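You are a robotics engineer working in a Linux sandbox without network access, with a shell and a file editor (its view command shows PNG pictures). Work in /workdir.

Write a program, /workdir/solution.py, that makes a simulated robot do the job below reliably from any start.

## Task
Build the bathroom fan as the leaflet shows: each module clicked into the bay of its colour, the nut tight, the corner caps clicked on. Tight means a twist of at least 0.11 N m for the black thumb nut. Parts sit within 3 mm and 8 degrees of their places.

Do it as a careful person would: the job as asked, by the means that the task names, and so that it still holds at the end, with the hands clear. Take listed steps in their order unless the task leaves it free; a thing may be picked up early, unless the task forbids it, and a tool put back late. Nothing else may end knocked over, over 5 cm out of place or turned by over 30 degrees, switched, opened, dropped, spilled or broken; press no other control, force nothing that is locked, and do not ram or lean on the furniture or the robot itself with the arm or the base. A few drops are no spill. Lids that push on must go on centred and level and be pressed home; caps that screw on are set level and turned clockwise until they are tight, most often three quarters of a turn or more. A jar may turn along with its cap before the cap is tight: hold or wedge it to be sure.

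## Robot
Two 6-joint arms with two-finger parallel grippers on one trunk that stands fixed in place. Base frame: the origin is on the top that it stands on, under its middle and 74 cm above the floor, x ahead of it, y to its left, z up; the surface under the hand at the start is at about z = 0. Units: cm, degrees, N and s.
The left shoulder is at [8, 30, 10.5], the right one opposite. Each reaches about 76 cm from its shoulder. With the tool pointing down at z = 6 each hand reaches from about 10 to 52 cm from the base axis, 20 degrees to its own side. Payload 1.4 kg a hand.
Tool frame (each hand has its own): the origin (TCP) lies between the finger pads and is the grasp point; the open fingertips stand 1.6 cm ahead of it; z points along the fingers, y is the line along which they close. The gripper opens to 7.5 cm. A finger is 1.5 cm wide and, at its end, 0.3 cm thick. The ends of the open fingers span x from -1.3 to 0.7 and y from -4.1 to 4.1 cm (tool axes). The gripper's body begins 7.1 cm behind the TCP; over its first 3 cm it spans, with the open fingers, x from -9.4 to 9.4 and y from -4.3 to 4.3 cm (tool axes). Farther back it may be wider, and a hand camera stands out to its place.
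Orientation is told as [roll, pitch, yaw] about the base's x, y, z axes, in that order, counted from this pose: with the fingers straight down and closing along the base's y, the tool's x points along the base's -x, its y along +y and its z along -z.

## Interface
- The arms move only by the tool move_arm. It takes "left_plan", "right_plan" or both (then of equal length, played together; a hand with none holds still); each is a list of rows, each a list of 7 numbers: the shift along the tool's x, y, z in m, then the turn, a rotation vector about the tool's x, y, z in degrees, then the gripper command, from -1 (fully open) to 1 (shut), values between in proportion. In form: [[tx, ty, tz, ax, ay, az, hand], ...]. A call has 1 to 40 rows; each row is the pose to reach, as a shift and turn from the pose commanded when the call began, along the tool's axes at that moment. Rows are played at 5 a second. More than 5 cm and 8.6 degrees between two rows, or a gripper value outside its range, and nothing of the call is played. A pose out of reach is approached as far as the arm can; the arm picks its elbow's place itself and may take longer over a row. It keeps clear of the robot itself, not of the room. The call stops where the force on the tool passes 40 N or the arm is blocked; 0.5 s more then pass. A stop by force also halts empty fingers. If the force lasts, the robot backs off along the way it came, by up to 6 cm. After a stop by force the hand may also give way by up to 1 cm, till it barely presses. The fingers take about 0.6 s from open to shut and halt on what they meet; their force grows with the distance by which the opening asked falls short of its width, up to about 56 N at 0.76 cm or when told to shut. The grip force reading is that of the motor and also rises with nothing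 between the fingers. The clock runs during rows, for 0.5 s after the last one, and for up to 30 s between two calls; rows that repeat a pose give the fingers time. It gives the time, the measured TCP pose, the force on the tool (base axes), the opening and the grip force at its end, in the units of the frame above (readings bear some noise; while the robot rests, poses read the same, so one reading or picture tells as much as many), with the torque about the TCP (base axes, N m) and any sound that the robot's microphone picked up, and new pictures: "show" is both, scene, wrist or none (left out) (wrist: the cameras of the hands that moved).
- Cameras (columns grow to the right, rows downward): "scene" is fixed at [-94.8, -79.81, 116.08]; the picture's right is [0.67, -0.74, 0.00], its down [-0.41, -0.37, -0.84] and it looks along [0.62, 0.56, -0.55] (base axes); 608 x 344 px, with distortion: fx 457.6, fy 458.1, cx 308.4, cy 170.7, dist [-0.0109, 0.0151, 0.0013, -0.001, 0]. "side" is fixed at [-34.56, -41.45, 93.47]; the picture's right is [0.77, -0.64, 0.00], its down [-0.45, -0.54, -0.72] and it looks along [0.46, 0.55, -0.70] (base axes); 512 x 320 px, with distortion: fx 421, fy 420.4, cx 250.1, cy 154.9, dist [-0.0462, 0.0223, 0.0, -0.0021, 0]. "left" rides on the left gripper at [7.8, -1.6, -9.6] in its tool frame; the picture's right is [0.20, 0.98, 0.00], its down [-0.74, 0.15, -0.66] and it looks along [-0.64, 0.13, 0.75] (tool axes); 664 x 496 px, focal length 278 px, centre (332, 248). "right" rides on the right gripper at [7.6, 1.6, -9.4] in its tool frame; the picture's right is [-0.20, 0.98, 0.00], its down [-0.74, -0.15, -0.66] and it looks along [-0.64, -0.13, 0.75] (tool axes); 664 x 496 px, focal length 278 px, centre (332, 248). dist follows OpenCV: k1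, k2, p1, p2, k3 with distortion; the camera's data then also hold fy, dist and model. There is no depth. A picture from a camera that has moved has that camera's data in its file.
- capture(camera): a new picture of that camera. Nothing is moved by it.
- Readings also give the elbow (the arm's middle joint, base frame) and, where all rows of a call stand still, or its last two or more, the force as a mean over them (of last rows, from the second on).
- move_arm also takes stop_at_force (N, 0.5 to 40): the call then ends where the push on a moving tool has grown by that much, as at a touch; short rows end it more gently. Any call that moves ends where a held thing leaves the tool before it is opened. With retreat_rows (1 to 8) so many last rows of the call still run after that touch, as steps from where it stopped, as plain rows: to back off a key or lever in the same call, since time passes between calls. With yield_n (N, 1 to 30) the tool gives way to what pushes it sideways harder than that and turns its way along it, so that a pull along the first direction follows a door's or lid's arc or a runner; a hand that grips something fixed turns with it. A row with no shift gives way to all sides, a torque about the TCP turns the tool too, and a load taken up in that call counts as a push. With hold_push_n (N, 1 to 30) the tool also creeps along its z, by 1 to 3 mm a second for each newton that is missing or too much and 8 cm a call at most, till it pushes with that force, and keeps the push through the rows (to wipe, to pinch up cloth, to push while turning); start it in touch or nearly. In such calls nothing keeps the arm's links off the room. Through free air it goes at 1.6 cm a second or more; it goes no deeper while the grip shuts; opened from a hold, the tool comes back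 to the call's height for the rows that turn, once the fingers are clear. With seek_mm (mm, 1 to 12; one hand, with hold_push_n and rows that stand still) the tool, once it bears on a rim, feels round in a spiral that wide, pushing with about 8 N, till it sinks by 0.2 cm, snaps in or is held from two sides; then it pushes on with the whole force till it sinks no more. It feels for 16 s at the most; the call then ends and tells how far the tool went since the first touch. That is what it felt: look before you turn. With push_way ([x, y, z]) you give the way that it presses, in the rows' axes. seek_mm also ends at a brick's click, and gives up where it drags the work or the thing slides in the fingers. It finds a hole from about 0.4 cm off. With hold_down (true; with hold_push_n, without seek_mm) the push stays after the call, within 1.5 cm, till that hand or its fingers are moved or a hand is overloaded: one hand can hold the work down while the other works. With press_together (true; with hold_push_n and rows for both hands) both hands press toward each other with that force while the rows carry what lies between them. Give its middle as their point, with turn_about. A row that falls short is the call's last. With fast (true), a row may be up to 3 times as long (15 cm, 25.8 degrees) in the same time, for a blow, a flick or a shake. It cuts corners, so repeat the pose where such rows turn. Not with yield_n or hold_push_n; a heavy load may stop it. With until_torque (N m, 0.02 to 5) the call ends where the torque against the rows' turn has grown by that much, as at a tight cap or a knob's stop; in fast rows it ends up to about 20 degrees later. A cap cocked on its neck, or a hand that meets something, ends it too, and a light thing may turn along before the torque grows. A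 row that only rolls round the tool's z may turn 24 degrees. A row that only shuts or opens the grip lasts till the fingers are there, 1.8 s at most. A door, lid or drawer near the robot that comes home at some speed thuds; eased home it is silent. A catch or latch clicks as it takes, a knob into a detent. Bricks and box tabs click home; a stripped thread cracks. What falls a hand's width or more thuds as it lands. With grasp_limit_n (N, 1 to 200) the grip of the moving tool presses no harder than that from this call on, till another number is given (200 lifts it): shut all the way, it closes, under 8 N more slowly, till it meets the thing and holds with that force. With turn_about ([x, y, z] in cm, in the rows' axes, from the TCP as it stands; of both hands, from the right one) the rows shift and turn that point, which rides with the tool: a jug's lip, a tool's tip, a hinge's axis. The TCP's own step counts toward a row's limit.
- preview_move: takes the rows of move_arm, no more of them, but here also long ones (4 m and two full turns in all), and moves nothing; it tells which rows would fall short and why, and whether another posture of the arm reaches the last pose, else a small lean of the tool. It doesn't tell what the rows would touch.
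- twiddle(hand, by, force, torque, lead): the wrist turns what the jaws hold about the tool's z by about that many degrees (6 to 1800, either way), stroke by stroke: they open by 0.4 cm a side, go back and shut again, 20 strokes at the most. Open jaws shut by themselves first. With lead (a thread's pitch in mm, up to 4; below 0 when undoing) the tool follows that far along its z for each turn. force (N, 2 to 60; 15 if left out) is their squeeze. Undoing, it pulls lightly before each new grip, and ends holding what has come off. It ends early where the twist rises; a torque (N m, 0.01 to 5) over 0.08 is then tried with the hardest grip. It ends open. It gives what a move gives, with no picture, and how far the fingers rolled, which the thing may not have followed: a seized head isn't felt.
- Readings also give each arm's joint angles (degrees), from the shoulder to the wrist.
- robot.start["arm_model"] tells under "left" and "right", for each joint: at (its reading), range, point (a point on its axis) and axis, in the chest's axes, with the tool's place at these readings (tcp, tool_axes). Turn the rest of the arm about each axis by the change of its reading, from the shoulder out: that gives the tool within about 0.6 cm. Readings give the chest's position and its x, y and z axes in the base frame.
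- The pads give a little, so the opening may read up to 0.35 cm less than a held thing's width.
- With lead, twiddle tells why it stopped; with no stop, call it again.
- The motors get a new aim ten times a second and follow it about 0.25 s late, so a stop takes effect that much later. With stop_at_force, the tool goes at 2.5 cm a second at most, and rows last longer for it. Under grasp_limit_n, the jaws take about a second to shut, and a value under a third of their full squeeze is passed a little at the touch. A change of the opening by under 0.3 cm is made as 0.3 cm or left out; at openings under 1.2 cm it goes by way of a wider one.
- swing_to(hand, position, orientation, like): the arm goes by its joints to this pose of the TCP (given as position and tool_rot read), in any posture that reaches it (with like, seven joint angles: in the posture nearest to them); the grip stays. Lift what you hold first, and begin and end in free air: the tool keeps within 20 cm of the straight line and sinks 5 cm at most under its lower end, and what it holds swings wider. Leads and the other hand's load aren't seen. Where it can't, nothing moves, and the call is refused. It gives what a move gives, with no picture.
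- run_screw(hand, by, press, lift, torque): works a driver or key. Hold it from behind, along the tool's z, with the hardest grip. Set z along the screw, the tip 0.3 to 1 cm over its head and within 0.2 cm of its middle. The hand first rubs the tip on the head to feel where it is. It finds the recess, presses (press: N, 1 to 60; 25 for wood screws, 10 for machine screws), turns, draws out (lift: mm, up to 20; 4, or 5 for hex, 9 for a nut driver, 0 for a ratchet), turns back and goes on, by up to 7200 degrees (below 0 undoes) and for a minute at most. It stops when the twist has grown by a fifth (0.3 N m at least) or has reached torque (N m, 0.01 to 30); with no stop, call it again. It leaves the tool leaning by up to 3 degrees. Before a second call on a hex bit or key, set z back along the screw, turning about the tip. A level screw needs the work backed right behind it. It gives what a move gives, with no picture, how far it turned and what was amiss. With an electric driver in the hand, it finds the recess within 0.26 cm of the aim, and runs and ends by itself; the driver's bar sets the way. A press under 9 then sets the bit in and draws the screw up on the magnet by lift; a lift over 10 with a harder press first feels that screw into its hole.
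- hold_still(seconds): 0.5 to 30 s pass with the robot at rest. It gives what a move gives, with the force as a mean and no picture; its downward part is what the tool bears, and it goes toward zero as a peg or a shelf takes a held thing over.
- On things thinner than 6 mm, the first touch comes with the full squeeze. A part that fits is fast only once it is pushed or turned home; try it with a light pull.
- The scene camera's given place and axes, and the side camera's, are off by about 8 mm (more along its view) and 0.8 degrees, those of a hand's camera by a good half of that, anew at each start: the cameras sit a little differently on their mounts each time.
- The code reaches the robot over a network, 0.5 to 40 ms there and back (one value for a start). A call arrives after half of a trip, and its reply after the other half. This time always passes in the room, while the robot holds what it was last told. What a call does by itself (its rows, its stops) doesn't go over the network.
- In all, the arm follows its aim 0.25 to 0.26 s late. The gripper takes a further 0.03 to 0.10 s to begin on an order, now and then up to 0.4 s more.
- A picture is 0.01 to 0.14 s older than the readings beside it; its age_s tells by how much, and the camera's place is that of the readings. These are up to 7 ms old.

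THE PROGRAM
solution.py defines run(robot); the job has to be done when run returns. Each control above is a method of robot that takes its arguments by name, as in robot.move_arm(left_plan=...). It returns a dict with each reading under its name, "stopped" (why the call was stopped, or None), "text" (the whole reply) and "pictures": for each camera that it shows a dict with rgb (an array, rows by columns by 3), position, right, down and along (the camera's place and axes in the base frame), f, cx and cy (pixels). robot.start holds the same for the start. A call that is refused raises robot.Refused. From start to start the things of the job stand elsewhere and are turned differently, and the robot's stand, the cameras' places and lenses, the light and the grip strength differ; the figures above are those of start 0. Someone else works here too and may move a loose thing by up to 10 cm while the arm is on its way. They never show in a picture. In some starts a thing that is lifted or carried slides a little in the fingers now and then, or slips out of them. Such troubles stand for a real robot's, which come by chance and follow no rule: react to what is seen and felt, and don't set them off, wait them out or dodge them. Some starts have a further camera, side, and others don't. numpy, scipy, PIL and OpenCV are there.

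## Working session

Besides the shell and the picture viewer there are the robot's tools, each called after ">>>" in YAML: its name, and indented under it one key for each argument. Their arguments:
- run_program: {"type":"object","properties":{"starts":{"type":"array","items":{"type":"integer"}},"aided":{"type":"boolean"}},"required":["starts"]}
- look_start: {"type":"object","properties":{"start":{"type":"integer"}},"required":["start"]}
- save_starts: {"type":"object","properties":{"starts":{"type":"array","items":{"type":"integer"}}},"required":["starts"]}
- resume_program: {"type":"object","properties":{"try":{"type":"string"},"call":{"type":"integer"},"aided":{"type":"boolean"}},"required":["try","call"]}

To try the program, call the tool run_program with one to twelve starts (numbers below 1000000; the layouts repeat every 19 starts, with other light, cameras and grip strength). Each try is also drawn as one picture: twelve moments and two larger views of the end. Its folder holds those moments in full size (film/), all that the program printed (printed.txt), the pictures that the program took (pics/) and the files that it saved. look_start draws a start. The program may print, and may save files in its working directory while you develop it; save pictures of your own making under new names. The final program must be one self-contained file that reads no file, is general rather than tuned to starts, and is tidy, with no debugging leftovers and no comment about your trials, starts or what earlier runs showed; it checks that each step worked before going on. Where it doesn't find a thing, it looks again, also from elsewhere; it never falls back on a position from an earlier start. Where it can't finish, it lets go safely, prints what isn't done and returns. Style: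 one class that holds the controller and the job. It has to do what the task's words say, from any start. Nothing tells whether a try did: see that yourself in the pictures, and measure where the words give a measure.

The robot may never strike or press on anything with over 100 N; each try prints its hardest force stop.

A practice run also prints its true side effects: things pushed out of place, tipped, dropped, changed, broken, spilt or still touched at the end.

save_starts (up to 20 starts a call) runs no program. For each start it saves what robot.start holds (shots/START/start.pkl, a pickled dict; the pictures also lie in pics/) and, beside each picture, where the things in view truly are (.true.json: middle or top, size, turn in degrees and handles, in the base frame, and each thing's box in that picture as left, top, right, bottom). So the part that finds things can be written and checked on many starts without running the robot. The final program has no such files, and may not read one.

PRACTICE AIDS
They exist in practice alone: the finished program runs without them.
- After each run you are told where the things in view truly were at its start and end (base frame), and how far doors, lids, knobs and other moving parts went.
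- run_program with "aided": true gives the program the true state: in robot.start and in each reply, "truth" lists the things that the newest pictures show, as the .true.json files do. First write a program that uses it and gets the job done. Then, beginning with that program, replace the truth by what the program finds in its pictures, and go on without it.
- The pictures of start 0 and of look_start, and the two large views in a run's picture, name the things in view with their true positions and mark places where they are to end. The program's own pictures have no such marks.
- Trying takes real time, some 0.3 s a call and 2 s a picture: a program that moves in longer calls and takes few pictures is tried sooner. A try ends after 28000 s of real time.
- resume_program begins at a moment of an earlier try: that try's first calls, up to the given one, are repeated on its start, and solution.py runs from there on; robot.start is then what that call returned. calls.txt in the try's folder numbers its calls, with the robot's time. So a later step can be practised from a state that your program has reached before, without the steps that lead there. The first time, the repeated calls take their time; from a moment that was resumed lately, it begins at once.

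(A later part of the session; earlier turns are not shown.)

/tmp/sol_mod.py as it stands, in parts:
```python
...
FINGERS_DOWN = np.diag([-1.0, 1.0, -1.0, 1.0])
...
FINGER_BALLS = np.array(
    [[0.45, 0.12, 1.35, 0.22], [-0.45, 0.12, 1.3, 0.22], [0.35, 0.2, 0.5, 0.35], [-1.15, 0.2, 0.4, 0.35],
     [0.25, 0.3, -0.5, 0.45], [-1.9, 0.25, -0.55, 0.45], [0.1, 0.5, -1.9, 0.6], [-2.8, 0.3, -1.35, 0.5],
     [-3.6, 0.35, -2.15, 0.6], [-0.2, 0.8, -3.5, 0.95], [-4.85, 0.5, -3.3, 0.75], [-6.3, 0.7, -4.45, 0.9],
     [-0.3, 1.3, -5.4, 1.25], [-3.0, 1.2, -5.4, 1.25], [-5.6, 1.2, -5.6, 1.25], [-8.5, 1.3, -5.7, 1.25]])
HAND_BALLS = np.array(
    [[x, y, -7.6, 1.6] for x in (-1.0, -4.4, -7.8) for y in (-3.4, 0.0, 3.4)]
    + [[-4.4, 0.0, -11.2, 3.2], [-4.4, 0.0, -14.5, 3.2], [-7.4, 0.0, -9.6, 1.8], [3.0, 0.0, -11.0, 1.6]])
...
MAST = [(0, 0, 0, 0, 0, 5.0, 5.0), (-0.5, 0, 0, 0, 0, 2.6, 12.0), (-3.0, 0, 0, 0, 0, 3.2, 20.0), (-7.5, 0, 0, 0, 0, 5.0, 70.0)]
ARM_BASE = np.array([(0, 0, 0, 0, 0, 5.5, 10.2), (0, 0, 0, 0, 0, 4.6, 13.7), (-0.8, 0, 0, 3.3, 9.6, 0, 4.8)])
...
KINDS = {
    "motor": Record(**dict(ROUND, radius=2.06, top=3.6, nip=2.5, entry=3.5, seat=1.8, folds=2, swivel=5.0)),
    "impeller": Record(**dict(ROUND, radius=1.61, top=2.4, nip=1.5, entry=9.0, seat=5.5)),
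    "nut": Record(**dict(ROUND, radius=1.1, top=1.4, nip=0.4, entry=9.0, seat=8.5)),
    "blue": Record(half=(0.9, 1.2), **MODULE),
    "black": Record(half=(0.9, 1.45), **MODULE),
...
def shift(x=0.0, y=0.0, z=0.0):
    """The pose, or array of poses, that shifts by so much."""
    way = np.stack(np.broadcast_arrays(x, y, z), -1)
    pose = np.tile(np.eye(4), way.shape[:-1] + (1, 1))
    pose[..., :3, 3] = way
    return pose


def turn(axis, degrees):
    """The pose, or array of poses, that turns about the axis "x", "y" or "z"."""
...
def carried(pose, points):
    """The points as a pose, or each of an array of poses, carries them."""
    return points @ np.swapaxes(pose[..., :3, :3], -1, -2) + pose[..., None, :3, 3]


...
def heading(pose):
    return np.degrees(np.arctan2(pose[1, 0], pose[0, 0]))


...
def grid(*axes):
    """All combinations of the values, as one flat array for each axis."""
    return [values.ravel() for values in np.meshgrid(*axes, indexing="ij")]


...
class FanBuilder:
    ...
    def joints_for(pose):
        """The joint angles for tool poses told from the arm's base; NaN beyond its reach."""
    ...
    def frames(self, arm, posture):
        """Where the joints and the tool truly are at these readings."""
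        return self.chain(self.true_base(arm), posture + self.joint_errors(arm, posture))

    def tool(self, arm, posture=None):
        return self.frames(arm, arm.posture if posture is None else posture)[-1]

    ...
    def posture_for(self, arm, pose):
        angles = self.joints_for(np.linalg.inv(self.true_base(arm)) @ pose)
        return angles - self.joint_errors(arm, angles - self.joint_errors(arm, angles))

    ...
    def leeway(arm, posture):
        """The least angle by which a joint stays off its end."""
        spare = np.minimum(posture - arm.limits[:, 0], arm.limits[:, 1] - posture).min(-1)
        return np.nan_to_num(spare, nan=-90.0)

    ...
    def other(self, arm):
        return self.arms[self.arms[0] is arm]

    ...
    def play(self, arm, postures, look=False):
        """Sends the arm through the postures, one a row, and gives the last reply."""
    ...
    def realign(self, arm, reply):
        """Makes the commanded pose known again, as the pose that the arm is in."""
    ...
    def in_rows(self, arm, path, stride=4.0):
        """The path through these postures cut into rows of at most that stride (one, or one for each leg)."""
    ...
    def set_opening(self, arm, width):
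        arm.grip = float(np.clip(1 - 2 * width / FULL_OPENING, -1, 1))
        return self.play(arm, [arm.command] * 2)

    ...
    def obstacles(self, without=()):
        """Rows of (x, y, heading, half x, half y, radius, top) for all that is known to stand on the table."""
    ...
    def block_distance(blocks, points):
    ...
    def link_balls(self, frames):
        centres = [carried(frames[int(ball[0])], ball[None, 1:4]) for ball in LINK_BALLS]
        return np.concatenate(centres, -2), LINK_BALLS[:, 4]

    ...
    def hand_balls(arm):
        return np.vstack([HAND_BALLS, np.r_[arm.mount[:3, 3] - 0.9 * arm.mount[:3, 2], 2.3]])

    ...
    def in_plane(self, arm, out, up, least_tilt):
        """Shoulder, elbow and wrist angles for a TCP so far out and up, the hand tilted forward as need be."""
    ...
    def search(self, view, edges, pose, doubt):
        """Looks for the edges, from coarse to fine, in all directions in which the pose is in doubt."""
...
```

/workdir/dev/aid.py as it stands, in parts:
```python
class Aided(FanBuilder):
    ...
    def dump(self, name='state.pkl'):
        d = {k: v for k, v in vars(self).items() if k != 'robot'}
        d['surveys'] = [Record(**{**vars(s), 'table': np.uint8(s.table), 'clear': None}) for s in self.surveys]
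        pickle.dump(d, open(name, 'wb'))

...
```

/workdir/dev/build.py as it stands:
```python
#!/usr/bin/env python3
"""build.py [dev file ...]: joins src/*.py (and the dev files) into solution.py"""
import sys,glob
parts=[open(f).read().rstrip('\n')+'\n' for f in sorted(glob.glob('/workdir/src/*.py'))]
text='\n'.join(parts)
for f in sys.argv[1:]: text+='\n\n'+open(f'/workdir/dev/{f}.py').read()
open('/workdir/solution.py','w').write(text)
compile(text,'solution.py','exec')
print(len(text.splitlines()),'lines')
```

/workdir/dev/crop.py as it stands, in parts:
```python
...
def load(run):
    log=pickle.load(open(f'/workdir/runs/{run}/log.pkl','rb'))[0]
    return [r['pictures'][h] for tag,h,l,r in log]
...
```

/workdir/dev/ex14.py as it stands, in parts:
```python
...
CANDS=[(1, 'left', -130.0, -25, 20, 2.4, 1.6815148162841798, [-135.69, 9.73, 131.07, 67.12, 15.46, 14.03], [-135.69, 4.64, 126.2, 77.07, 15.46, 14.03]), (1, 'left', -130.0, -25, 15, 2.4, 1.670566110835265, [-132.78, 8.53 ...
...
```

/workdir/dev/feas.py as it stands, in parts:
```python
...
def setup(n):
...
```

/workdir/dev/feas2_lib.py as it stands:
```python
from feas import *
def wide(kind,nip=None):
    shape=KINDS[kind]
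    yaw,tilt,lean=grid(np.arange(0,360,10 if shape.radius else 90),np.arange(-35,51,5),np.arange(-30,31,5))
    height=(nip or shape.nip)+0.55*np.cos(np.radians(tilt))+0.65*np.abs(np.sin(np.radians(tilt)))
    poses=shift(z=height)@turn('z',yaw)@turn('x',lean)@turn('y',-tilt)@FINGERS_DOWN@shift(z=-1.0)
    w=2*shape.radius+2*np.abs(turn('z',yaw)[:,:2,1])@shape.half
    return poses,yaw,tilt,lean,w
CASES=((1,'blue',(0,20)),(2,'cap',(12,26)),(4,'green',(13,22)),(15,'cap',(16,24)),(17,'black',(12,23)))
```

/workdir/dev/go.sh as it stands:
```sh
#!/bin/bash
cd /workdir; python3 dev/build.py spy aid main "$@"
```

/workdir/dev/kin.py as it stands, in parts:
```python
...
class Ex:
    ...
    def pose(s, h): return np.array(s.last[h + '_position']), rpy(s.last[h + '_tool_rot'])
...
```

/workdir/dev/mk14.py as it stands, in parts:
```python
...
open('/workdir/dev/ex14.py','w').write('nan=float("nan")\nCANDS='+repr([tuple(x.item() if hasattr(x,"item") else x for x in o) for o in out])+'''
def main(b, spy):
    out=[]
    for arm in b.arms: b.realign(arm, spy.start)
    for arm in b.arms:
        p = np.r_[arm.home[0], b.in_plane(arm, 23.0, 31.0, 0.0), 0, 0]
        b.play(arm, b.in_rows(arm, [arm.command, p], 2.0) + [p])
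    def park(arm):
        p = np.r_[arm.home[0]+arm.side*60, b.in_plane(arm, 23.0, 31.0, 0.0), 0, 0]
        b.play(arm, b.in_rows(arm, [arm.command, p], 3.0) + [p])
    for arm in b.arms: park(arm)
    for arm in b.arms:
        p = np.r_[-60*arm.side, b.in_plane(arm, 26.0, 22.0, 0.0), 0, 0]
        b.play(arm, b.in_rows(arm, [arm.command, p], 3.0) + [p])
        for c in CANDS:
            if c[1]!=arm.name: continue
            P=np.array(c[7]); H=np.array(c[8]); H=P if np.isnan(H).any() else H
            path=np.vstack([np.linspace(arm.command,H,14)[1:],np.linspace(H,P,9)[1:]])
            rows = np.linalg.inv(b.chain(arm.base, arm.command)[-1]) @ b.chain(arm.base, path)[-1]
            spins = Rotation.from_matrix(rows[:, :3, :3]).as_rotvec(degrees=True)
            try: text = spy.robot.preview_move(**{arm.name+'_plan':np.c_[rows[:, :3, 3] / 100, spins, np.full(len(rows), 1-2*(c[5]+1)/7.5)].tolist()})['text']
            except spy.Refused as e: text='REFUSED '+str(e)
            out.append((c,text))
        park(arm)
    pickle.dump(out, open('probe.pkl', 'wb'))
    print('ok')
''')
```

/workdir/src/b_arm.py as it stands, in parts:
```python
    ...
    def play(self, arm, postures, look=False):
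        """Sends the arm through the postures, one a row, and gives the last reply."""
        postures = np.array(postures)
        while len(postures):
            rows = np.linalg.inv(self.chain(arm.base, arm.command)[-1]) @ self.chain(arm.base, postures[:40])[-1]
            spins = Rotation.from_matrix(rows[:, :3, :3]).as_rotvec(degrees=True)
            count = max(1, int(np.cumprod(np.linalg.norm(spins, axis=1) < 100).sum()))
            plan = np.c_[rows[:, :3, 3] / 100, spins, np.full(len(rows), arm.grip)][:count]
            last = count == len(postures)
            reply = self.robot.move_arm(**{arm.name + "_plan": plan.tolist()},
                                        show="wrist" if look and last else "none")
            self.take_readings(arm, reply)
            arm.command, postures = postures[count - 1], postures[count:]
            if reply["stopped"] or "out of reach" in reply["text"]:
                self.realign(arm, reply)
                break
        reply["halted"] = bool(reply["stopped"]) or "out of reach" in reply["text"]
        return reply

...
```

```bash
cd /workdir && python3 - <<'EOF'
import pickle,collections,re
O=pickle.load(open('/workdir/runs/026_start0/probe.pkl','rb'))
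g=collections.defaultdict(list)
for c,t in O: g[c[0],c[1]].append((c,t))
for k,v in g.items():
    ok=[(i,c) for i,(c,t) in enumerate(v) if 'every row' in t]
    print(k,len(ok),'of',len(v),' '.join('%d:y%.0f/t%d/l%d/%.1f'%(i,c[2],c[3],c[4],c[6]) for i,c in ok[:7]))
    bad=[(c,t) for c,t in v if 'every row' not in t][:4]
    for c,t in bad: print('     y%.0f/t%d/l%d/%.1f'%(c[2],c[3],c[4],c[6]),re.sub(r'.*short: row (\d+).*\(row \d+:(.*)',r'\1 \2',t)[:90])
EOF
```

```text
(1, 'left') 0 of 45 
     y-130/t-25/l20/1.7 6  the arm would meet the robot's body; short by 0.4 cm and 1.0 degrees; another posture o
     y-130/t-25/l15/1.7 7  the arm would meet the robot's body; short by 2.5 cm and 6.0 degrees; another posture o
     y-130/t-30/l20/1.7 6  the arm would meet the robot's body; short by 0.5 cm and 1.0 degrees; another posture o
     y-130/t-30/l15/1.7 6  the arm would meet the robot's body; short by 0.3 cm and 1.0 degrees; another posture o
(2, 'left') 0 of 45 
     y-105/t-25/l-10/0.3 12  the arm would meet the robot's body; short by 1.1 cm and 3.0 degrees; no clear posture
     y-105/t-20/l-10/0.2 12  the arm would meet the robot's body; short by 1.2 cm and 3.0 degrees; no clear posture
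     y-105/t-15/l-10/0.2 12  the arm would meet the robot's body; short by 1.6 cm and 4.0 degrees; no clear posture
     y-95/t-35/l-5/0.2 11  the arm would meet the robot's body; short by 1.5 cm and 4.0 degrees; no clear posture
(4, 'left') 0 of 45 
     y-141/t-15/l-20/1.0 15  the arm would meet the robot's body; short by 0.3 cm and 0.0 degrees; no clear posture
     y-141/t0/l-10/1.0 13  the arm would meet the robot's body; short by 0.6 cm and 2.0 degrees; no clear posture
     y-141/t-10/l-15/0.9 14  the arm would meet the robot's body; short by 0.4 cm and 0.0 degrees; no clear posture
     y-141/t5/l-5/0.9 13  the arm would meet the robot's body; short by 0.9 cm and 3.0 degrees; no clear posture
(15, 'left') 0 of 45 
     y-163/t-10/l-20/0.4 12  the arm would meet the robot's body; short by 0.5 cm and 2.0 degrees; no clear posture
     y-153/t-10/l-10/0.2 12  the arm would meet the robot's body; short by 0.6 cm and 2.0 degrees; no clear posture
     y-123/t-20/l5/0.2 12  the arm would meet the robot's body; short by 0.7 cm and 2.0 degrees; no clear posture
     y-123/t-25/l5/0.2 12  the arm would meet the robot's body; short by 0.4 cm and 1.0 degrees; no clear posture
(17, 'left') 0 of 45 
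     y-164/t15/l-15/0.5 12  the arm would meet the robot's body; short by 1.0 cm and 5.0 degrees; no clear posture
     y-164/t15/l-20/0.5 12  the arm would meet the robot's body; short by 0.6 cm and 3.0 degrees; no clear posture
     y16/t30/l20/0.4 12  the arm would meet the robot's body; short by 1.1 cm and 4.0 degrees; no clear posture
     y-164/t10/l-20/0.3 12  the arm would meet the robot's body; short by 0.7 cm and 3.0 degrees; no clear posture
(1, 'right') 7 of 45 0:y50/t35/l20/1.3 1:y50/t30/l15/1.3 2:y50/t30/l20/1.1 6:y50/t25/l20/0.9 8:y50/t35/l15/0.7 11:y50/t35/l10/0.2 43:y50/t40/l20/-0.0
     y50/t25/l15/1.1 12  the arm would meet the other arm; short by 1.8 cm and 1.0 degrees; another posture of 
     y50/t30/l10/1.0 12  the arm would meet the other arm; short by 2.5 cm and 1.0 degrees; another posture of 
     y50/t25/l10/0.9 10  the arm would meet the other arm; short by 0.5 cm and 0.0 degrees; another posture of 
     y50/t25/l5/0.8 10  the arm would meet the other arm; short by 2.9 cm and 1.0 degrees; another posture of 
(2, 'right') 0 of 45 
     y65/t45/l15/0.6 13  the arm would meet the other arm; short by 3.0 cm and 3.0 degrees; no clear posture re
     y55/t45/l20/0.5 13  the arm would meet the other arm; short by 2.8 cm and 3.0 degrees; no clear posture re
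     y65/t40/l15/0.4 13  the arm would meet the other arm; short by 3.0 cm and 2.0 degrees; no clear posture re
     y55/t50/l20/0.3 13  the arm would meet the other arm; short by 2.8 cm and 4.0 degrees; no clear posture re
(4, 'right') 0 of 45 
     y39/t40/l10/1.0 15  the arm would meet the robot's body; short by 0.6 cm and 0.0 degrees; no clear posture
     y39/t45/l10/1.0 15  the arm would meet the robot's body; short by 0.7 cm and 0.0 degrees; no clear posture
     y39/t45/l15/0.9 16  the arm would meet the robot's body; short by 0.7 cm and 0.0 degrees; no clear posture
     y39/t40/l5/0.8 13  the arm would meet the other arm; short by 0.7 cm and 1.0 degrees; no clear posture re
(15, 'right') 0 of 45 
     y-163/t-10/l-20/0.4 14  the arm would meet the other arm; short by 0.6 cm and 0.0 degrees; no clear posture re
     y57/t45/l-5/0.1 14  the arm would meet the other arm; short by 0.5 cm and 0.0 degrees; no clear posture re
     y67/t45/l-10/-0.0 13  the arm would meet the other arm; short by 1.4 cm and 1.0 degrees; no clear posture re
     y-163/t-5/l-20/-0.1 15  the arm would meet the other arm; short by 0.8 cm and 0.0 degrees; no clear posture re
(17, 'right') 0 of 45 
     y106/t45/l-10/0.6 12  the arm would meet the robot's body; short by 0.6 cm and 1.0 degrees; no clear posture
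     y106/t45/l-5/0.5 12  the arm would meet the robot's body; short by 0.3 cm and 1.0 degrees; no clear posture
     y106/t45/l-15/0.3 12  the arm would meet the robot's body; short by 0.7 cm and 1.0 degrees; no clear posture
     y106/t40/l-10/0.3 12  the arm would meet the robot's body; short by 0.5 cm and 1.0 degrees; no clear posture
```

```bash
cd /workdir/dev && cat > feas4.py <<'EOF'
from feas2_lib import *
import sol_mod
def wide(kind,nip=None):
    shape=KINDS[kind]
    yaw,tilt,lean=grid(np.arange(0,360,10 if shape.radius else 90),np.arange(-40,61,5),np.arange(-45,46,5))
    height=(nip or shape.nip)+0.55*np.cos(np.radians(tilt))+0.65*np.abs(np.sin(np.radians(tilt)))
    poses=shift(z=height)@turn('z',yaw)@turn('x',lean)@turn('y',-tilt)@FINGERS_DOWN@shift(z=-1.0)
    w=2*shape.radius+2*np.abs(turn('z',yaw)[:,:2,1])@shape.half
    # keep the lower finger off the table
    low=np.min([carried(poses,np.array([[x,s*2.0,1.55] for x in(-.6,.65)])*[1,0,1]+0)[...,2].min(-1)-np.abs(poses[:,2,1])*(w/2+0.7) for s in (1,)],0)
    poses[:,2,3]+=np.maximum(0.15-low,0)
    return poses,yaw,tilt,lean,w
def margins(b,arm,P,w,p):
    fr=b.frames(arm,P); f=FINGER_BALLS+[0,w/2,0,0]
    on=np.vstack([f,f*[1,-1,1,1],b.hand_balls(arm)]); c=carried(fr[-1],on[:,:3]); links,ls=b.link_balls(fr)
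    allc=np.concatenate([c,links],1); sz=np.r_[on[:,3],ls]
    obs=b.obstacles([p])[len(MAST)+2:]
    world=np.minimum(b.block_distance(obs,allc),np.where(np.arange(len(sz))<2*len(f),9,allc[...,2]))-sz
    trunk=np.vstack([ARM_BASE+np.r_[e.base[:2,3],[0]*5] for e in b.arms]+[np.array(MAST)])
    own=np.linalg.norm(c[:,:,None]-links[:,None,:3],axis=-1)-ls[:3]
    me=np.minimum(b.block_distance(trunk,c),own.min(-1))-on[:,3]
    o=b.other(arm); ol,os=b.link_balls(b.frames(o,o.posture))
    ap=(np.linalg.norm(allc[:,:,None]-ol,axis=-1)-os).min(-1)-sz
    return world.min(1),np.minimum(me.min(1),ap.min(1)-1.5)
if __name__=='__main__':
  for n,kind,xy in CASES:
    b=setup(n); p=min((p for p in b.parts if p.pose is not None),key=lambda p:np.linalg.norm(p.pose[:2,3]-xy))
    poses,yaw,tilt,lean,w=wide(kind)
    for arm in b.arms:
        P=b.posture_for(arm,p.pose@poses); lw=b.leeway(arm,P); ok=np.flatnonzero(lw>2.5)
        wo=np.zeros(len(ok)); me=wo.copy()
        for ww in np.unique(w.round(2)):
            s=np.abs(w[ok]-ww)<0.02
            if s.any(): wo[s],me[s]=margins(b,arm,P[ok[s]],ww+0.8,p)
        for L in (10,20,30,45):
            s=np.flatnonzero((np.abs(lean[ok])<=L)&(wo>-0.1))
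            if len(s):
                k=s[np.argmax(me[s])]; j=ok[k]
                print(n,kind,arm.name,'L',L,'yaw %.0f tilt %d lean %d leeway %.0f world %.1f self %.1f'%((heading(p.pose)+yaw[j]+180)%360-180,tilt[j],lean[j],lw[j],wo[k],me[k]),P[j],(me[s]>1).sum())
EOF
python3 feas4.py
```

```text
1 blue left L 10 yaw -130 tilt -35 lean 0 leeway 16 world 2.5 self 1.3 [-124.3   18.1  125.2   71.6    3.3   -4.7] 14
1 blue left L 20 yaw -130 tilt -35 lean 0 leeway 16 world 2.5 self 1.3 [-124.3   18.1  125.2   71.6    3.3   -4.7] 30
1 blue left L 30 yaw -130 tilt -35 lean 0 leeway 16 world 2.5 self 1.3 [-124.3   18.1  125.2   71.6    3.3   -4.7] 49
1 blue left L 45 yaw -130 tilt -35 lean 0 leeway 16 world 2.5 self 1.3 [-124.3   18.1  125.2   71.6    3.3   -4.7] 74
1 blue right L 10 yaw 50 tilt 50 lean 5 leeway 51 world 0.3 self 1.4 [105.7  29.7 100.6  13.  -37.  -45.4] 16
1 blue right L 20 yaw 50 tilt 50 lean 5 leeway 51 world 0.3 self 1.4 [105.7  29.7 100.6  13.  -37.  -45.4] 24
1 blue right L 30 yaw 50 tilt 50 lean 5 leeway 51 world 0.3 self 1.4 [105.7  29.7 100.6  13.  -37.  -45.4] 30
1 blue right L 45 yaw 50 tilt 50 lean 5 leeway 51 world 0.3 self 1.4 [105.7  29.7 100.6  13.  -37.  -45.4] 35
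2 cap left L 10 yaw -105 tilt -15 lean -10 leeway 23 world 0.2 self 0.3 [-63.2 -15.4 148.   65.2   2.7 -42.7] 0
2 cap left L 20 yaw -105 tilt -15 lean -10 leeway 23 world 0.2 self 0.3 [-63.2 -15.4 148.   65.2   2.7 -42.7] 0
2 cap left L 30 yaw -165 tilt 15 lean -30 leeway 10 world 0.2 self 0.4 [ -54.8   -8.6  143.8   77.8   -4.4 -107.4] 0
2 cap left L 45 yaw -155 tilt 5 lean -40 leeway 11 world 0.4 self 0.5 [-61.2   2.3 140.5  77.4  -2.6 -92.9] 0
2 cap right L 10 yaw 75 tilt 50 lean 10 leeway 79 world 0.1 self 0.2 [ 82.4  35.4  95.7  -1.9   0.7 -12.4] 0
2 cap right L 20 yaw 75 tilt 50 lean 15 leeway 78 world 0.2 self 0.4 [ 80.8  35.3  96.6  -3.3   5.  -15.3] 0
2 cap right L 30 yaw 75 tilt 50 lean 15 leeway 78 world 0.2 self 0.4 [ 80.8  35.3  96.6  -3.3   5.  -15.3] 0
2 cap right L 45 yaw 75 tilt 50 lean 15 leeway 78 world 0.2 self 0.4 [ 80.8  35.3  96.6  -3.3   5.  -15.3] 0
4 green left L 10 yaw 39 tilt 30 lean 10 leeway 8 world -0.0 self 1.7 [-68.8 -17.  144.1  72.   25.5 109.5] 5
4 green left L 20 yaw 39 tilt 30 lean 10 leeway 8 world -0.0 self 1.7 [-68.8 -17.  144.1  72.   25.5 109.5] 8
4 green left L 30 yaw -141 tilt -5 lean -30 leeway 16 world -0.1 self 1.7 [-66.5   3.1 134.7  72.5  -2.8 -76.6] 14
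4 green left L 45 yaw -141 tilt -10 lean -45 leeway 8 world 0.0 self 2.2 [-67.9  18.9 126.7  80.2  -2.1 -78.1] 27
4 green right L 10 yaw 39 tilt 30 lean 10 leeway 54 world -0.0 self 1.7 [ 83.3  38.1  79.5  33.9 -14.  -43.4] 3
4 green right L 20 yaw 39 tilt 30 lean 10 leeway 54 world -0.0 self 1.7 [ 83.3  38.1  79.5  33.9 -14.  -43.4] 5
4 green right L 30 yaw 39 tilt 30 lean 10 leeway 54 world -0.0 self 1.7 [ 83.3  38.1  79.5  33.9 -14.  -43.4] 8
4 green right L 45 yaw 39 tilt 30 lean 10 leeway 54 world -0.0 self 1.7 [ 83.3  38.1  79.5  33.9 -14.  -43.4] 13
15 cap left L 10 yaw -113 tilt -20 lean 10 leeway 24 world -0.1 self 0.8 [-75.7 -18.5 151.4  57.7  19.7 -33.7] 0
15 cap left L 20 yaw -113 tilt -20 lean 10 leeway 24 world -0.1 self 0.8 [-75.7 -18.5 151.4  57.7  19.7 -33.7] 0
15 cap left L 30 yaw -113 tilt -20 lean 10 leeway 24 world -0.1 self 0.8 [-75.7 -18.5 151.4  57.7  19.7 -33.7] 0
15 cap left L 45 yaw -173 tilt -5 lean -45 leeway 12 world 0.3 self 1.0 [-73.2   8.8 138.8  76.3  11.8 -97. ] 0
15 cap right L 10 yaw 67 tilt 45 lean -10 leeway 68 world -0.0 self -0.0 [ 85.4  38.8  85.8  13.1 -19.9  -6.5] 0
15 cap right L 20 yaw -163 tilt -10 lean -20 leeway 7 world 0.4 self 0.3 [ 84.5  42.6  75.4  39.8  -1.8 111.1] 0
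15 cap right L 30 yaw -163 tilt -10 lean -30 leeway 8 world 0.1 self 0.6 [ 83.3  36.1  90.2  22.3   2.3 110.4] 0
15 cap right L 45 yaw -163 tilt -10 lean -30 leeway 8 world 0.1 self 0.6 [ 83.3  36.1  90.2  22.3   2.3 110.4] 0
17 black left L 10 yaw -164 tilt 15 lean -10 leeway 9 world 0.6 self -0.4 [ -54.9  -28.4  148.8   74.   -10.9 -109.1] 0
17 black left L 20 yaw 16 tilt 25 lean 20 leeway 16 world -0.1 self 0.4 [-73.7 -18.7 146.3  72.3  25.1  89.7] 0
17 black left L 30 yaw 16 tilt 30 lean 30 leeway 12 world 0.4 self 0.9 [-79.   -5.6 141.7  76.3  27.4  94.9] 0
17 black left L 45 yaw 16 tilt 30 lean 30 leeway 12 world 0.4 self 0.9 [-79.   -5.6 141.7  76.3  27.4  94.9] 0
17 black right L 10 yaw 106 tilt 45 lean 0 leeway 70 world -0.1 self 0.9 [79.5 34.1 92.1 11.9 18.4 19.4] 0
17 black right L 20 yaw 106 tilt 45 lean 0 leeway 70 world -0.1 self 0.9 [79.5 34.1 92.1 11.9 18.4 19.4] 0
17 black right L 30 yaw 106 tilt 45 lean 0 leeway 70 world -0.1 self 0.9 [79.5 34.1 92.1 11.9 18.4 19.4] 0
17 black right L 45 yaw 106 tilt 45 lean 0 leeway 70 world -0.1 self 0.9 [79.5 34.1 92.1 11.9 18.4 19.4] 0
```

```bash
cd /workdir/dev && cat > mk15.py <<'EOF'
from feas4 import *
import sol_mod
sol_mod.HAND_BALLS[:9,1]*=2.9/3.4; sol_mod.HAND_BALLS[:9,2]=-8.5; sol_mod.HAND_BALLS[:9,3]=1.4
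out=[]
rng=np.random.default_rng(0)
for n,kind,xy in CASES:
    b=setup(n); p=min((p for p in b.parts if p.pose is not None),key=lambda p:np.linalg.norm(p.pose[:2,3]-xy))
    poses,yaw,tilt,lean,w=wide(kind)
    for arm in b.arms:
        P=b.posture_for(arm,p.pose@poses); lw=b.leeway(arm,P); ok=np.flatnonzero(lw>2.5)
        wo=np.zeros(len(ok)); me=wo.copy()
        for ww in np.unique(w.round(2)):
            s=np.abs(w[ok]-ww)<0.02
            if s.any(): wo[s],me[s]=margins(b,arm,P[ok[s]],ww+0.8,p)
        s=np.flatnonzero((wo>-0.4)&(me>-0.4)); s=s[np.argsort(-me[s])][:700]
        print(n,arm.name,len(s))
        left=list(s)
        while left:
            chain=[left.pop(0)]
            while left and len(chain)<25:
                d=np.abs(P[ok[left]]-P[ok[chain[-1]]]).max(1); k=int(np.argmin(d))
                if d[k]>25: break
                chain.append(left.pop(k))
            out.append((n,arm.name,[[round(float(x),2) for x in ((heading(p.pose)+yaw[j]+180)%360-180,tilt[j],lean[j],w[j],wo[k],me[k],*P[j])] for k in chain for j in [ok[k]]]))
print(len(out))
open('/workdir/dev/ex15.py','w').write('CANDS='+repr(out)+'''
def main(b, spy):
    out=[]
    for arm in b.arms: b.realign(arm, spy.start)
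    for arm in b.arms:
        p = np.r_[arm.home[0], b.in_plane(arm, 23.0, 31.0, 0.0), 0, 0]
        b.play(arm, b.in_rows(arm, [arm.command, p], 2.0) + [p])
    def park(arm):
        p = np.r_[arm.home[0]+arm.side*60, b.in_plane(arm, 23.0, 31.0, 0.0), 0, 0]
        b.play(arm, b.in_rows(arm, [arm.command, p], 3.0) + [p])
    for arm in b.arms: park(arm)
    for arm in b.arms:
        p = np.r_[-60*arm.side, b.in_plane(arm, 26.0, 22.0, 0.0), 0, 0]
        b.play(arm, b.in_rows(arm, [arm.command, p], 3.0) + [p])
        for n,name,C in CANDS:
            if name!=arm.name: continue
            C=np.array(C); P=C[:,6:]
            H=P[0]+([0,15,-15,0,0,0] if arm.side>0 else [-10,0,0,0,0,0])
            path=np.vstack([np.linspace(arm.command,H,9)[1:],np.linspace(H,P[0],5)[1:-1],P])
            rows = np.linalg.inv(b.chain(arm.base, arm.command)[-1]) @ b.chain(arm.base, path)[-1]
            spins = Rotation.from_matrix(rows[:, :3, :3]).as_rotvec(degrees=True)
            for last, spin in zip(spins, spins[1:]):
                if np.linalg.norm(spin - last) > 200:
                    spin *= 1 - 360 / np.linalg.norm(spin)
            try: text = spy.robot.preview_move(**{arm.name+'_plan':np.c_[rows[:, :3, 3] / 100, spins, np.full(len(rows), 1-2*(C[0,3]+.8)/7.5)].tolist()})['text']
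            except spy.Refused as e: text='REFUSED '+str(e)
            out.append((n,name,C,text))
        park(arm)
    pickle.dump(out, open('probe.pkl', 'wb'))
    print('ok')
''')
EOF
python3 mk15.py && ./go.sh ex15
```

```text
1 left 429
1 right 224
2 left 209
2 right 159
4 left 125
4 right 68
15 left 120
15 right 72
17 left 72
17 right 74
94
1896 lines
```

>>> run_program:
  starts: [0]
  aided: true

```text
start 0: the program ran to its end; ended at 42 s after 108 calls; force stops 0; side effects: none; picture: runs/027_start0/film.png
truly, at the start (base frame, cm): fan motor middle [15.5, 42.9, 3.6], turned 175.0 degrees; grey impeller middle [20.5, 63.3, 1.2], turned 104.0 degrees; fan grille middle [32.7, 47.2, 1.9], turned -83.0 degrees; green timer module middle [18.1, -9.2, 0.9], turned -92.0 degrees; orange terminal block middle [30.6, 6.7, 0.9], turned 16.0 degrees; black capacitor middle [11.6, 6.5, 0.9], turned -110.0 degrees; blue damp sensor middle [29.2, -12.7, 0.9], turned -71.0 degrees; black thumb nut middle [7.8, 16.1, 0.7], turned 176.0 degrees; grey corner cap middle [18.1, 6.4, 0.7], turned -106.0 degrees; grey corner cap middle [26.0, 1.7, 0.7], turned 71.0 degrees; grey corner cap middle [30.5, 2.7, 0.7], turned -82.0 degrees; grey corner cap middle [28.5, 11.9, 0.7], turned 161.0 degrees; fan carton middle [52.0, -27.0, 8.5], turned -99.0 degrees; fan housing middle [26.5, 25.0, 5.9], turned -90.0 degrees; leaflet middle [57.6, 18.7, 13.3], turned -103.0 degrees
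truly, at the end (base frame, cm): grey impeller middle [20.5, 63.3, 1.2], turned 104.0 degrees; fan grille middle [32.7, 47.2, 1.9], turned -83.0 degrees; green timer module middle [18.1, -9.2, 0.9], turned -92.0 degrees; orange terminal block middle [30.6, 6.7, 0.9], turned 16.0 degrees; black capacitor middle [11.6, 6.5, 0.9], turned -110.0 degrees; blue damp sensor middle [29.2, -12.7, 0.9], turned -71.0 degrees; black thumb nut middle [7.8, 16.1, 0.7], turned 176.0 degrees; grey corner cap middle [18.1, 6.4, 0.7], turned -106.0 degrees; grey corner cap middle [26.0, 1.7, 0.7], turned 71.0 degrees; grey corner cap middle [30.5, 2.7, 0.7], turned -82.0 degrees; grey corner cap middle [28.5, 11.9, 0.7], turned 161.0 degrees; fan housing middle [26.5, 25.0, 5.9], turned -90.0 degrees; fan carton middle [52.0, -27.0, 8.5], turned -99.0 degrees
ok
```

```bash
cd /workdir && cat > dev/v10.py <<'EOF'
import pickle,collections,re,sys,numpy as np
np.set_printoptions(precision=1,suppress=True,linewidth=200)
O=pickle.load(open(f'/workdir/runs/{sys.argv[1]}/probe.pkl','rb'))
g=collections.defaultdict(list)
for n,name,C,t in O:
    if t.startswith('REF'): print(t[:80]); continue
    m=re.search(r'short: row ([\d, ]+)',t); bad=set(map(int,m[1].replace(',',' ').split())) if m else set()
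    for i,c in enumerate(C): g[n,name].append(np.r_[c,12+i not in bad])
for k,v in g.items():
    v=np.array(v); ok=v[v[:,-1]>0]
    print(k,len(ok),'of',len(v))
    for L in (10,20,45):
        s=ok[np.abs(ok[:,2])<=L]
        for c in s[np.argsort(-s[:,4])][:2]: print('   L%d (%d) yaw %d tilt %d lean %d world %.1f self %.1f'%(L,len(s),*c[:3],*c[4:6]),c[6:12])
EOF
python3 dev/v10.py 027_start0
```

```text
(1, 'left') 1 of 429
   L45 (1) yaw -130 tilt 5 lean -35 world 4.1 self -0.0 [-88.3  -2.9 139.1  64.9 -29.  -45.6]
(2, 'left') 0 of 209
(4, 'left') 12 of 125
   L45 (12) yaw -51 tilt 10 lean 45 world 2.0 self -0.1 [-95.7  -2.7 142.7  67.8  38.1  50.3]
   L45 (12) yaw -51 tilt 5 lean 45 world 1.6 self 0.7 [-92.    0.5 140.4  68.6  36.   48.7]
(15, 'left') 1 of 120
   L45 (1) yaw -173 tilt 0 lean -45 world -0.2 self 1.6 [ -69.     9.6  137.1   77.5    9.8 -100. ]
(17, 'left') 3 of 72
   L45 (3) yaw -74 tilt -35 lean 45 world 0.7 self -0.1 [-86.7  22.9 132.6  74.4  26.   39.9]
   L45 (3) yaw -74 tilt -40 lean 40 world 0.3 self 0.2 [-82.3  24.6 130.9  74.8  23.2  34.5]
(1, 'right') 0 of 224
(2, 'right') 0 of 159
(4, 'right') 18 of 68
   L20 (1) yaw 129 tilt 35 lean -20 world -0.2 self 0.6 [80.7 30.7 95.2 16.6 14.  49.9]
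   L45 (18) yaw 129 tilt 35 lean -45 world 1.9 self 0.8 [ 86.8  24.7 117.  -16.2  -2.5  58.4]
   L45 (18) yaw 129 tilt 35 lean -40 world 1.6 self 0.7 [ 85.6  24.9 113.2  -9.2   0.6  56.1]
(15, 'right') 8 of 72
   L45 (8) yaw -163 tilt -15 lean -30 world 0.6 self -0.1 [ 85.1  35.9  92.3  18.8  -3.4 108.9]
   L45 (8) yaw -163 tilt -15 lean -40 world 0.5 self 0.1 [ 84.   32.3 103.8   1.6   0.3 107.4]
(17, 'right') 0 of 74
```

```bash
cd /workdir && python3 - <<'EOF'
import pickle,re
O=pickle.load(open('/workdir/runs/027_start0/probe.pkl','rb'))
for n,name,C,t in O[::4]:
    print(n,name,len(C)+11,t.replace('hand would fall short:','').replace(', ',',')[:230].replace('\n','|'))
EOF
```

```text
1 left 36 left  row 4,5,6,7,8,9,10,11,12,13,14,15,16,17,18,19,20,21,22,23,24,25,26,27,28,29,30,31,32,33,34,35,36 (row 4: the arm would meet the robot's body; short by 1.4 cm and 3.0 degrees; no clear posture reaches the last pose from here;
1 left 25 left  row 4,5,6,7,8,9,10,11,12,13,14,15,16,17,18,19,20,21,22,23,24,25 (row 4: the arm would meet the robot's body; short by 3.8 cm and 8.0 degrees; no clear posture reaches the last pose from here; it does with the tool turned by 
1 left 36 left  row 3,4,5,6,7,8,9,10,11,12,13,14,15,16,17,18,19,20,21,22,23,24,25,26,27,28,29,30,31,32,33,34,35,36 (row 3: the arm would meet the robot's body; short by 3.0 cm and 13.0 degrees; no clear posture reaches the last pose from he
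1 left 36 left  row 4,5,6,7,8,9,10,11,12,13,14,15,16,17,18,19,20,21,22,23,24,25,26,27,28,29,30,31,32,33,34,35,36 (row 4: the arm would meet the robot's body; short by 5.1 cm and 8.0 degrees; no clear posture reaches the last pose from here)
1 left 36 left  row 5,6,7,8,9,10,11,12,13,14,15,16,17,18,19,20,21,22,23,24,25,26,27,28,29,30,31,32,33,34,35,36 (row 5: the arm would meet the robot's body; short by 0.7 cm and 4.0 degrees; no clear posture reaches the last pose from here)
1 left 12 left  row 7,8,9,10,11,12 (row 7: the arm would meet the robot's body; short by 2.3 cm and 12.0 degrees; no clear posture reaches the last pose from here)
2 left 36 left  row 9,10,11,12,13,14,15,16,17,18,19,20,21,22,23,24,25,26,27,28,29,30,31,32,33,34,35,36 (row 9: the arm would meet the robot's body; short by 1.2 cm and 0.0 degrees; no clear posture reaches the last pose from here)
2 left 36 left  row 11,12,13,14,15,16,17,18,19,20,21,22,23,24,25,26,27,28,29,30,31,32,33,34,35,36 (row 11: the arm would meet the robot's body; short by 1.0 cm and 0.0 degrees; no clear posture reaches the last pose from here)
2 left 15 left  row 11,12,13,14,15 (row 11: the arm would meet the robot's body; short by 0.3 cm and 0.0 degrees; no clear posture reaches the last pose from here; it does with the tool turned by [4.0,10.0,11.0] degrees about the base axes)
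4 left 25 left  row 11,12,13,14,15,16,17,18,19,20,21,22,23,24,25 (row 11: the arm would meet the robot's body; short by 0.9 cm and 0.0 degrees; no clear posture reaches the last pose from here)
4 left 20 left  row 6,7,8,9,10,11,12,13,14,15,16,17,18,19,20 (row 6: the arm would meet the robot's body; short by 1.1 cm and 5.0 degrees; no clear posture reaches the last pose from here)
15 left 36 left  row 12,13,14,15,16,17,18,19,20,21,22,23,24,25,26,27,28,29,30,31,32,33,34,35,36 (row 12: the arm would meet the robot's body; short by 1.2 cm and 0.0 degrees; no clear posture reaches the last pose from here)
15 left 13 left  row 11,12,13 (row 11: the arm would meet the robot's body; short by 2.0 cm and 0.0 degrees; no clear posture reaches the last pose from here)
17 left 30 left  row 12,13,14,15,16,17,18,19,23,24,25,26,27,28,29,30 (row 12: the arm would meet the robot's body; short by 1.1 cm and 0.0 degrees; no clear posture reaches the last pose from here)
1 right 36 right  row 7,8,9,10,11,12,13,14,15,16,17,18,19,20,21,22,23,24,25,26,27,28,29,30,31,32,33,34,35,36 (row 7: the arm would meet the robot's body; short by 1.0 cm and 1.0 degrees; no clear posture reaches the last pose from here)
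1 right 36 right  row 9,10,11,12,13,14,15,16,17,18,19,20,21,22,23,24,25,26,27,28,29,30,31,32,33,34,35,36 (row 9: the arm would meet the robot's body; short by 2.2 cm and 3.0 degrees; no clear posture reaches the last pose from here)
1 right 19 right  row 8,9,10,11,12,13,14,15,16,17,18,19 (row 8: the arm would meet the robot's body; short by 0.7 cm and 1.0 degrees; no clear posture reaches the last pose from here)
2 right 36 right  row 11,12,13,14,15,16,17,18,19,20,21,22,23,24,25,26,27,28,29,30,31,32,33,34,35,36 (row 11: the arm would meet the robot's body; short by 0.3 cm and 0.0 degrees; no clear posture reaches the last pose from here)
2 right 12 right  row 11,12 (row 11: the arm would meet the other arm; short by 0.8 cm and 1.0 degrees; no clear posture reaches the last pose from here)
4 right 36 right  row 16,17,18,19,25,26,27,28 (row 16: the arm would meet the robot's body; short by 0.1 cm and 4.0 degrees; another posture of the arm reaches the last pose)
4 right 12 right  row 12 (row 12: the arm would meet the robot's body; short by 2.5 cm and 3.0 degrees; no clear posture reaches the last pose from here; it does with the tool turned by [3.0,28.0,11.0] degrees about the base axes)
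15 right 22 right  row 15,16,17,18,19,20,21,22 (row 15: the arm would meet the robot's body; short by 0.0 cm and 4.0 degrees; no clear posture reaches the last pose from here; it does with the tool turned by [-3.0,11.0,10.0] degrees about the
17 right 36 right  row 12,13,14,15,16,17,18,19,20,21,22,23,24,25,26,27,28,29,30,31,32,33,34,35,36 (row 12: the arm would meet the robot's body; short by 0.9 cm and 1.0 degrees; no clear posture reaches the last pose from here)
17 right 13 right  row 11,12,13 (row 11: the arm would meet the other arm; short by 0.6 cm and 1.0 degrees; no clear posture reaches the last pose from here)
```

```bash
cd /workdir/dev && python3 - <<'EOF'
s=open('mk15.py').read()
s=s.replace("    for arm in b.arms: park(arm)\n","    for arm in b.arms: park(arm); b.set_opening(arm,2.4)\n")
s=s.replace("""            H=P[0]+([0,15,-15,0,0,0] if arm.side>0 else [-10,0,0,0,0,0])
            path=np.vstack([np.linspace(arm.command,H,9)[1:],np.linspace(H,P[0],5)[1:-1],P])
""","""            H=b.posture_for(arm,b.tool(arm,P[0])@shift(z=-4))
            if not b.leeway(arm,H)>2.5: H=P[0]+([0,15,-15,0,0,0] if arm.side>0 else [-10,0,0,0,0,0])
            V=np.r_[arm.command[0],H[1:]] if arm.side<0 else np.r_[-60,H[1:]]+[0,12,-12,0,0,0]
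            path=np.vstack([np.linspace(arm.command,V,5)[1:],np.linspace(V,H,5)[1:],np.linspace(H,P[0],5)[1:-1],P])
""")
s=s.replace("1-2*(C[0,3]+.8)/7.5","arm.grip")
open('mk15.py','w').write(s)
EOF
python3 mk15.py >/dev/null && ./go.sh ex15
```

```text
1898 lines
```

>>> run_program:
  starts: [0]
  aided: true

```text
start 0: the program ran to its end; ended at 44 s after 110 calls; force stops 0; side effects: none; picture: runs/028_start0/film.png
truly, at the start (base frame, cm): fan motor middle [15.5, 42.9, 3.6], turned 175.0 degrees; grey impeller middle [20.5, 63.3, 1.2], turned 104.0 degrees; fan grille middle [32.7, 47.2, 1.9], turned -83.0 degrees; green timer module middle [18.1, -9.2, 0.9], turned -92.0 degrees; orange terminal block middle [30.6, 6.7, 0.9], turned 16.0 degrees; black capacitor middle [11.6, 6.5, 0.9], turned -110.0 degrees; blue damp sensor middle [29.2, -12.7, 0.9], turned -71.0 degrees; black thumb nut middle [7.8, 16.1, 0.7], turned 176.0 degrees; grey corner cap middle [18.1, 6.4, 0.7], turned -106.0 degrees; grey corner cap middle [26.0, 1.7, 0.7], turned 71.0 degrees; grey corner cap middle [30.5, 2.7, 0.7], turned -82.0 degrees; grey corner cap middle [28.5, 11.9, 0.7], turned 161.0 degrees; fan carton middle [52.0, -27.0, 8.5], turned -99.0 degrees; fan housing middle [26.5, 25.0, 5.9], turned -90.0 degrees; leaflet middle [57.6, 18.7, 13.3], turned -103.0 degrees
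truly, at the end (base frame, cm): grey impeller middle [20.5, 63.3, 1.2], turned 104.0 degrees; fan grille middle [32.7, 47.2, 1.9], turned -83.0 degrees; green timer module middle [18.1, -9.2, 0.9], turned -92.0 degrees; orange terminal block middle [30.6, 6.7, 0.9], turned 16.0 degrees; black capacitor middle [11.6, 6.5, 0.9], turned -110.0 degrees; blue damp sensor middle [29.2, -12.7, 0.9], turned -71.0 degrees; black thumb nut middle [7.8, 16.1, 0.7], turned 176.0 degrees; grey corner cap middle [18.1, 6.4, 0.7], turned -106.0 degrees; grey corner cap middle [26.0, 1.7, 0.7], turned 71.0 degrees; grey corner cap middle [30.5, 2.7, 0.7], turned -82.0 degrees; grey corner cap middle [28.5, 11.9, 0.7], turned 161.0 degrees; fan housing middle [26.5, 25.0, 5.9], turned -90.0 degrees; fan carton middle [52.0, -27.0, 8.5], turned -99.0 degrees
ok
```

```bash
cd /workdir && python3 dev/v10.py 028_start0; python3 - <<'EOF'
import pickle,re,collections
O=pickle.load(open('/workdir/runs/028_start0/probe.pkl','rb'))
g=collections.defaultdict(list)
for n,name,C,t in O:
    m=re.search(r'\(row (\d+): the arm would meet the (\w+).*?by ([\d.]+) cm',t)
    g[n,name].append('%s%s/%s'%(m[1],m[2][0],m[3]) if m else t[:12])
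for k,v in g.items(): print(k,' '.join(v))
EOF
```

```text
(1, 'left') 12 of 429
   L20 (4) yaw 140 tilt 10 lean -15 world 3.8 self -0.1 [-125.6  -15.   142.1   68.7   -8.8  -94.3]
   L20 (4) yaw 140 tilt 15 lean -15 world 2.8 self -0.1 [-120.1  -14.   141.3   70.1  -12.2  -99.8]
   L45 (12) yaw -130 tilt 5 lean -35 world 4.1 self -0.0 [-88.3  -2.9 139.1  64.9 -29.  -45.6]
   L45 (12) yaw -130 tilt 0 lean -40 world 4.0 self 1.0 [-89.    5.3 134.9  68.5 -29.  -48.6]
(2, 'left') 0 of 209
(4, 'left') 40 of 125
   L20 (6) yaw -141 tilt -5 lean -20 world 0.6 self 1.2 [-68.8  -7.5 140.3  67.8  -1.2 -73.3]
   L20 (6) yaw -141 tilt 0 lean -20 world 0.2 self 1.4 [-64.   -8.9 140.4  68.   -4.4 -77.7]
   L45 (40) yaw -51 tilt 5 lean 45 world 1.6 self 0.7 [-92.    0.5 140.4  68.6  36.   48.7]
   L45 (40) yaw -141 tilt -15 lean -25 world 1.3 self 1.0 [-76.1   1.7 137.2  69.7   3.5 -67.4]
(15, 'left') 7 of 120
   L10 (2) yaw -113 tilt -30 lean 5 world -0.2 self 1.4 [-76.8  -3.7 146.2  60.   20.9 -30.7]
   L10 (2) yaw -113 tilt -25 lean 5 world -0.3 self 1.5 [-74.5  -9.8 147.9  59.3  18.9 -34.4]
   L20 (3) yaw -103 tilt -10 lean 15 world -0.0 self -0.1 [-71.  -29.8 154.   56.5  17.9 -30.6]
   L20 (3) yaw -113 tilt -30 lean 5 world -0.2 self 1.4 [-76.8  -3.7 146.2  60.   20.9 -30.7]
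   L45 (7) yaw -173 tilt -5 lean -45 world 0.3 self 1.0 [-73.2   8.8 138.8  76.3  11.8 -97. ]
   L45 (7) yaw -103 tilt -10 lean 15 world -0.0 self -0.1 [-71.  -29.8 154.   56.5  17.9 -30.6]
(17, 'left') 0 of 72
(1, 'right') 3 of 224
   L45 (3) yaw 50 tilt 35 lean 45 world 1.4 self 0.5 [ 90.8  21.8 123.2 -19.6   3.7 -57.5]
   L45 (3) yaw 50 tilt 30 lean 45 world 1.1 self 0.3 [ 88.9  22.9 119.7 -14.2   9.4 -56.1]
(2, 'right') 0 of 159
(4, 'right') 20 of 68
   L20 (2) yaw 129 tilt 35 lean -20 world -0.2 self 0.6 [80.7 30.7 95.2 16.6 14.  49.9]
   L20 (2) yaw 39 tilt 30 lean 15 world -0.3 self 1.9 [ 81.9  35.3  85.4  27.5 -10.2 -44.1]
   L45 (20) yaw 129 tilt 35 lean -40 world 1.6 self 0.7 [ 85.6  24.9 113.2  -9.2   0.6  56.1]
   L45 (20) yaw 129 tilt 40 lean -45 world 1.5 self 1.1 [ 84.8  24.  120.  -21.2   3.4  59.5]
(15, 'right') 4 of 72
   L20 (1) yaw -173 tilt 0 lean -20 world 0.1 self -0.1 [ 82.6  46.1  66.9  47.5   4.9 103.6]
   L45 (4) yaw -173 tilt 0 lean -20 world 0.1 self -0.1 [ 82.6  46.1  66.9  47.5   4.9 103.6]
   L45 (4) yaw -163 tilt -10 lean -45 world -0.3 self 0.7 [ 81.3  31.2 107.6  -4.    8.3 108. ]
(17, 'right') 0 of 74
(1, 'left') 6r/2.5 6r/2.8 6r/2.8 6r/0.8 6r/2.2 12r/0.8 6r/8.1 6r/5.7 6r/7.7 6r/6.0 6r/6.5 6r/6.6 6r/7.4 6r/5.5 6r/2.3 5r/2.7 7r/0.4 6r/4.2 12r/0.4 13r/0.1 7r/1.9 16r/0.1
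(2, 'left') 12r/1.3 11r/0.5 10r/0.8 10r/0.5 11r/1.2 11r/1.0 12r/0.5 11r/0.6 11r/0.9 9r/0.5 7r/0.3
(4, 'left') 17r/0.1 18r/0.1 21r/0.1 13r/0.2 14r/0.1 14r/0.1 12r/0.5 8r/1.6
(15, 'left') 14r/0.1 13r/0.2 13r/0.3 13r/0.1 12r/0.6 11r/0.8 12r/0.9 12r/1.4
(17, 'left') 8r/1.1 12r/1.5 11r/0.9 8r/0.4
(1, 'right') 8r/10.0 7r/0.4 8r/9.5 7r/0.7 8r/3.6 7o/6.6 7o/9.3 8r/1.9 8r/0.4 6o/0.8 7o/5.8 8r/6.8
(2, 'right') 10r/0.4 8r/1.8 9r/1.1 11r/0.5 8r/1.0 8r/0.9 7r/6.1 11o/1.3 11r/0.4 9r/0.9
(4, 'right') 13r/0.1 16r/0.1 11r/0.6 10r/0.4 13r/0.1 12r/1.1
(15, 'right') 10r/0.6 13r/0.1 11r/1.0 13r/0.2 8r/0.4
(17, 'right') 11r/0.5 11r/0.8 8r/1.0 8r/1.2 8r/2.4 12r/2.0 8r/1.2 10r/1.1
```

```bash
cd /workdir/dev && cat > ex16.py <<'EOF'
import re
def main(b, spy):
    out=[]; L,R=b.arms
    for arm in b.arms: b.realign(arm, spy.start)
    for arm in b.arms:
        p = np.r_[arm.home[0], b.in_plane(arm, 23.0, 31.0, 0.0), 0, 0]
        b.play(arm, b.in_rows(arm, [arm.command, p], 2.0) + [p])
    def park(arm):
        p = np.r_[arm.home[0]+arm.side*60, b.in_plane(arm, 23.0, 31.0, 0.0), 0, 0]
        b.play(arm, b.in_rows(arm, [arm.command, p], 3.0) + [p])
    for arm in b.arms: park(arm); b.set_opening(arm,0)
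    arm=R
    p = np.r_[55, b.in_plane(arm, 36.0, 24.0, 45.0), 0, 0]
    b.play(arm, b.in_rows(arm, [arm.command, p], 3.0) + [p])
    def probe(tag,poses):
        P=b.joints_for(np.linalg.inv(arm.base)@poses)
        P=P[np.cumprod(b.leeway(arm,P)>2.5)>0]
        if len(P)<3: return
        path=np.vstack([np.linspace(arm.command,P[0],7)[1:-1],P])
        rows = np.linalg.inv(b.chain(arm.base, arm.command)[-1]) @ b.chain(arm.base, path)[-1]
        spins = Rotation.from_matrix(rows[:, :3, :3]).as_rotvec(degrees=True)
        try: text = spy.robot.preview_move(**{arm.name+'_plan':np.c_[rows[:, :3, 3] / 100, spins, np.full(len(rows), arm.grip)].tolist()})['text']
        except spy.Refused as e: text='REFUSED '+str(e)
        out.append((tag,path,text))
    # tip toward the left base, along +y and slanting
    for z in (0.3,1.5,3,4.5,6,8,10,12,14,17):
        for x in (2,4,6,8,9,10,11,12):
            probe(('y',x,z),shift(x,np.arange(13,30,0.5),z)@turn('z',90)@turn('y',-90)@FINGERS_DOWN@shift(z=-1.55))
        for y in (20,22,24,26,28,30):
            d=np.arange(-12,5,0.5)
            probe(('d',y,z),shift(9.6,y,z)@turn('z',140)@shift(d)@turn('y',-90)@FINGERS_DOWN@shift(z=-1.55))
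    pickle.dump(out, open('probe.pkl', 'wb'))
    print('ok')
EOF
./go.sh ex16
```

```text
1899 lines
```

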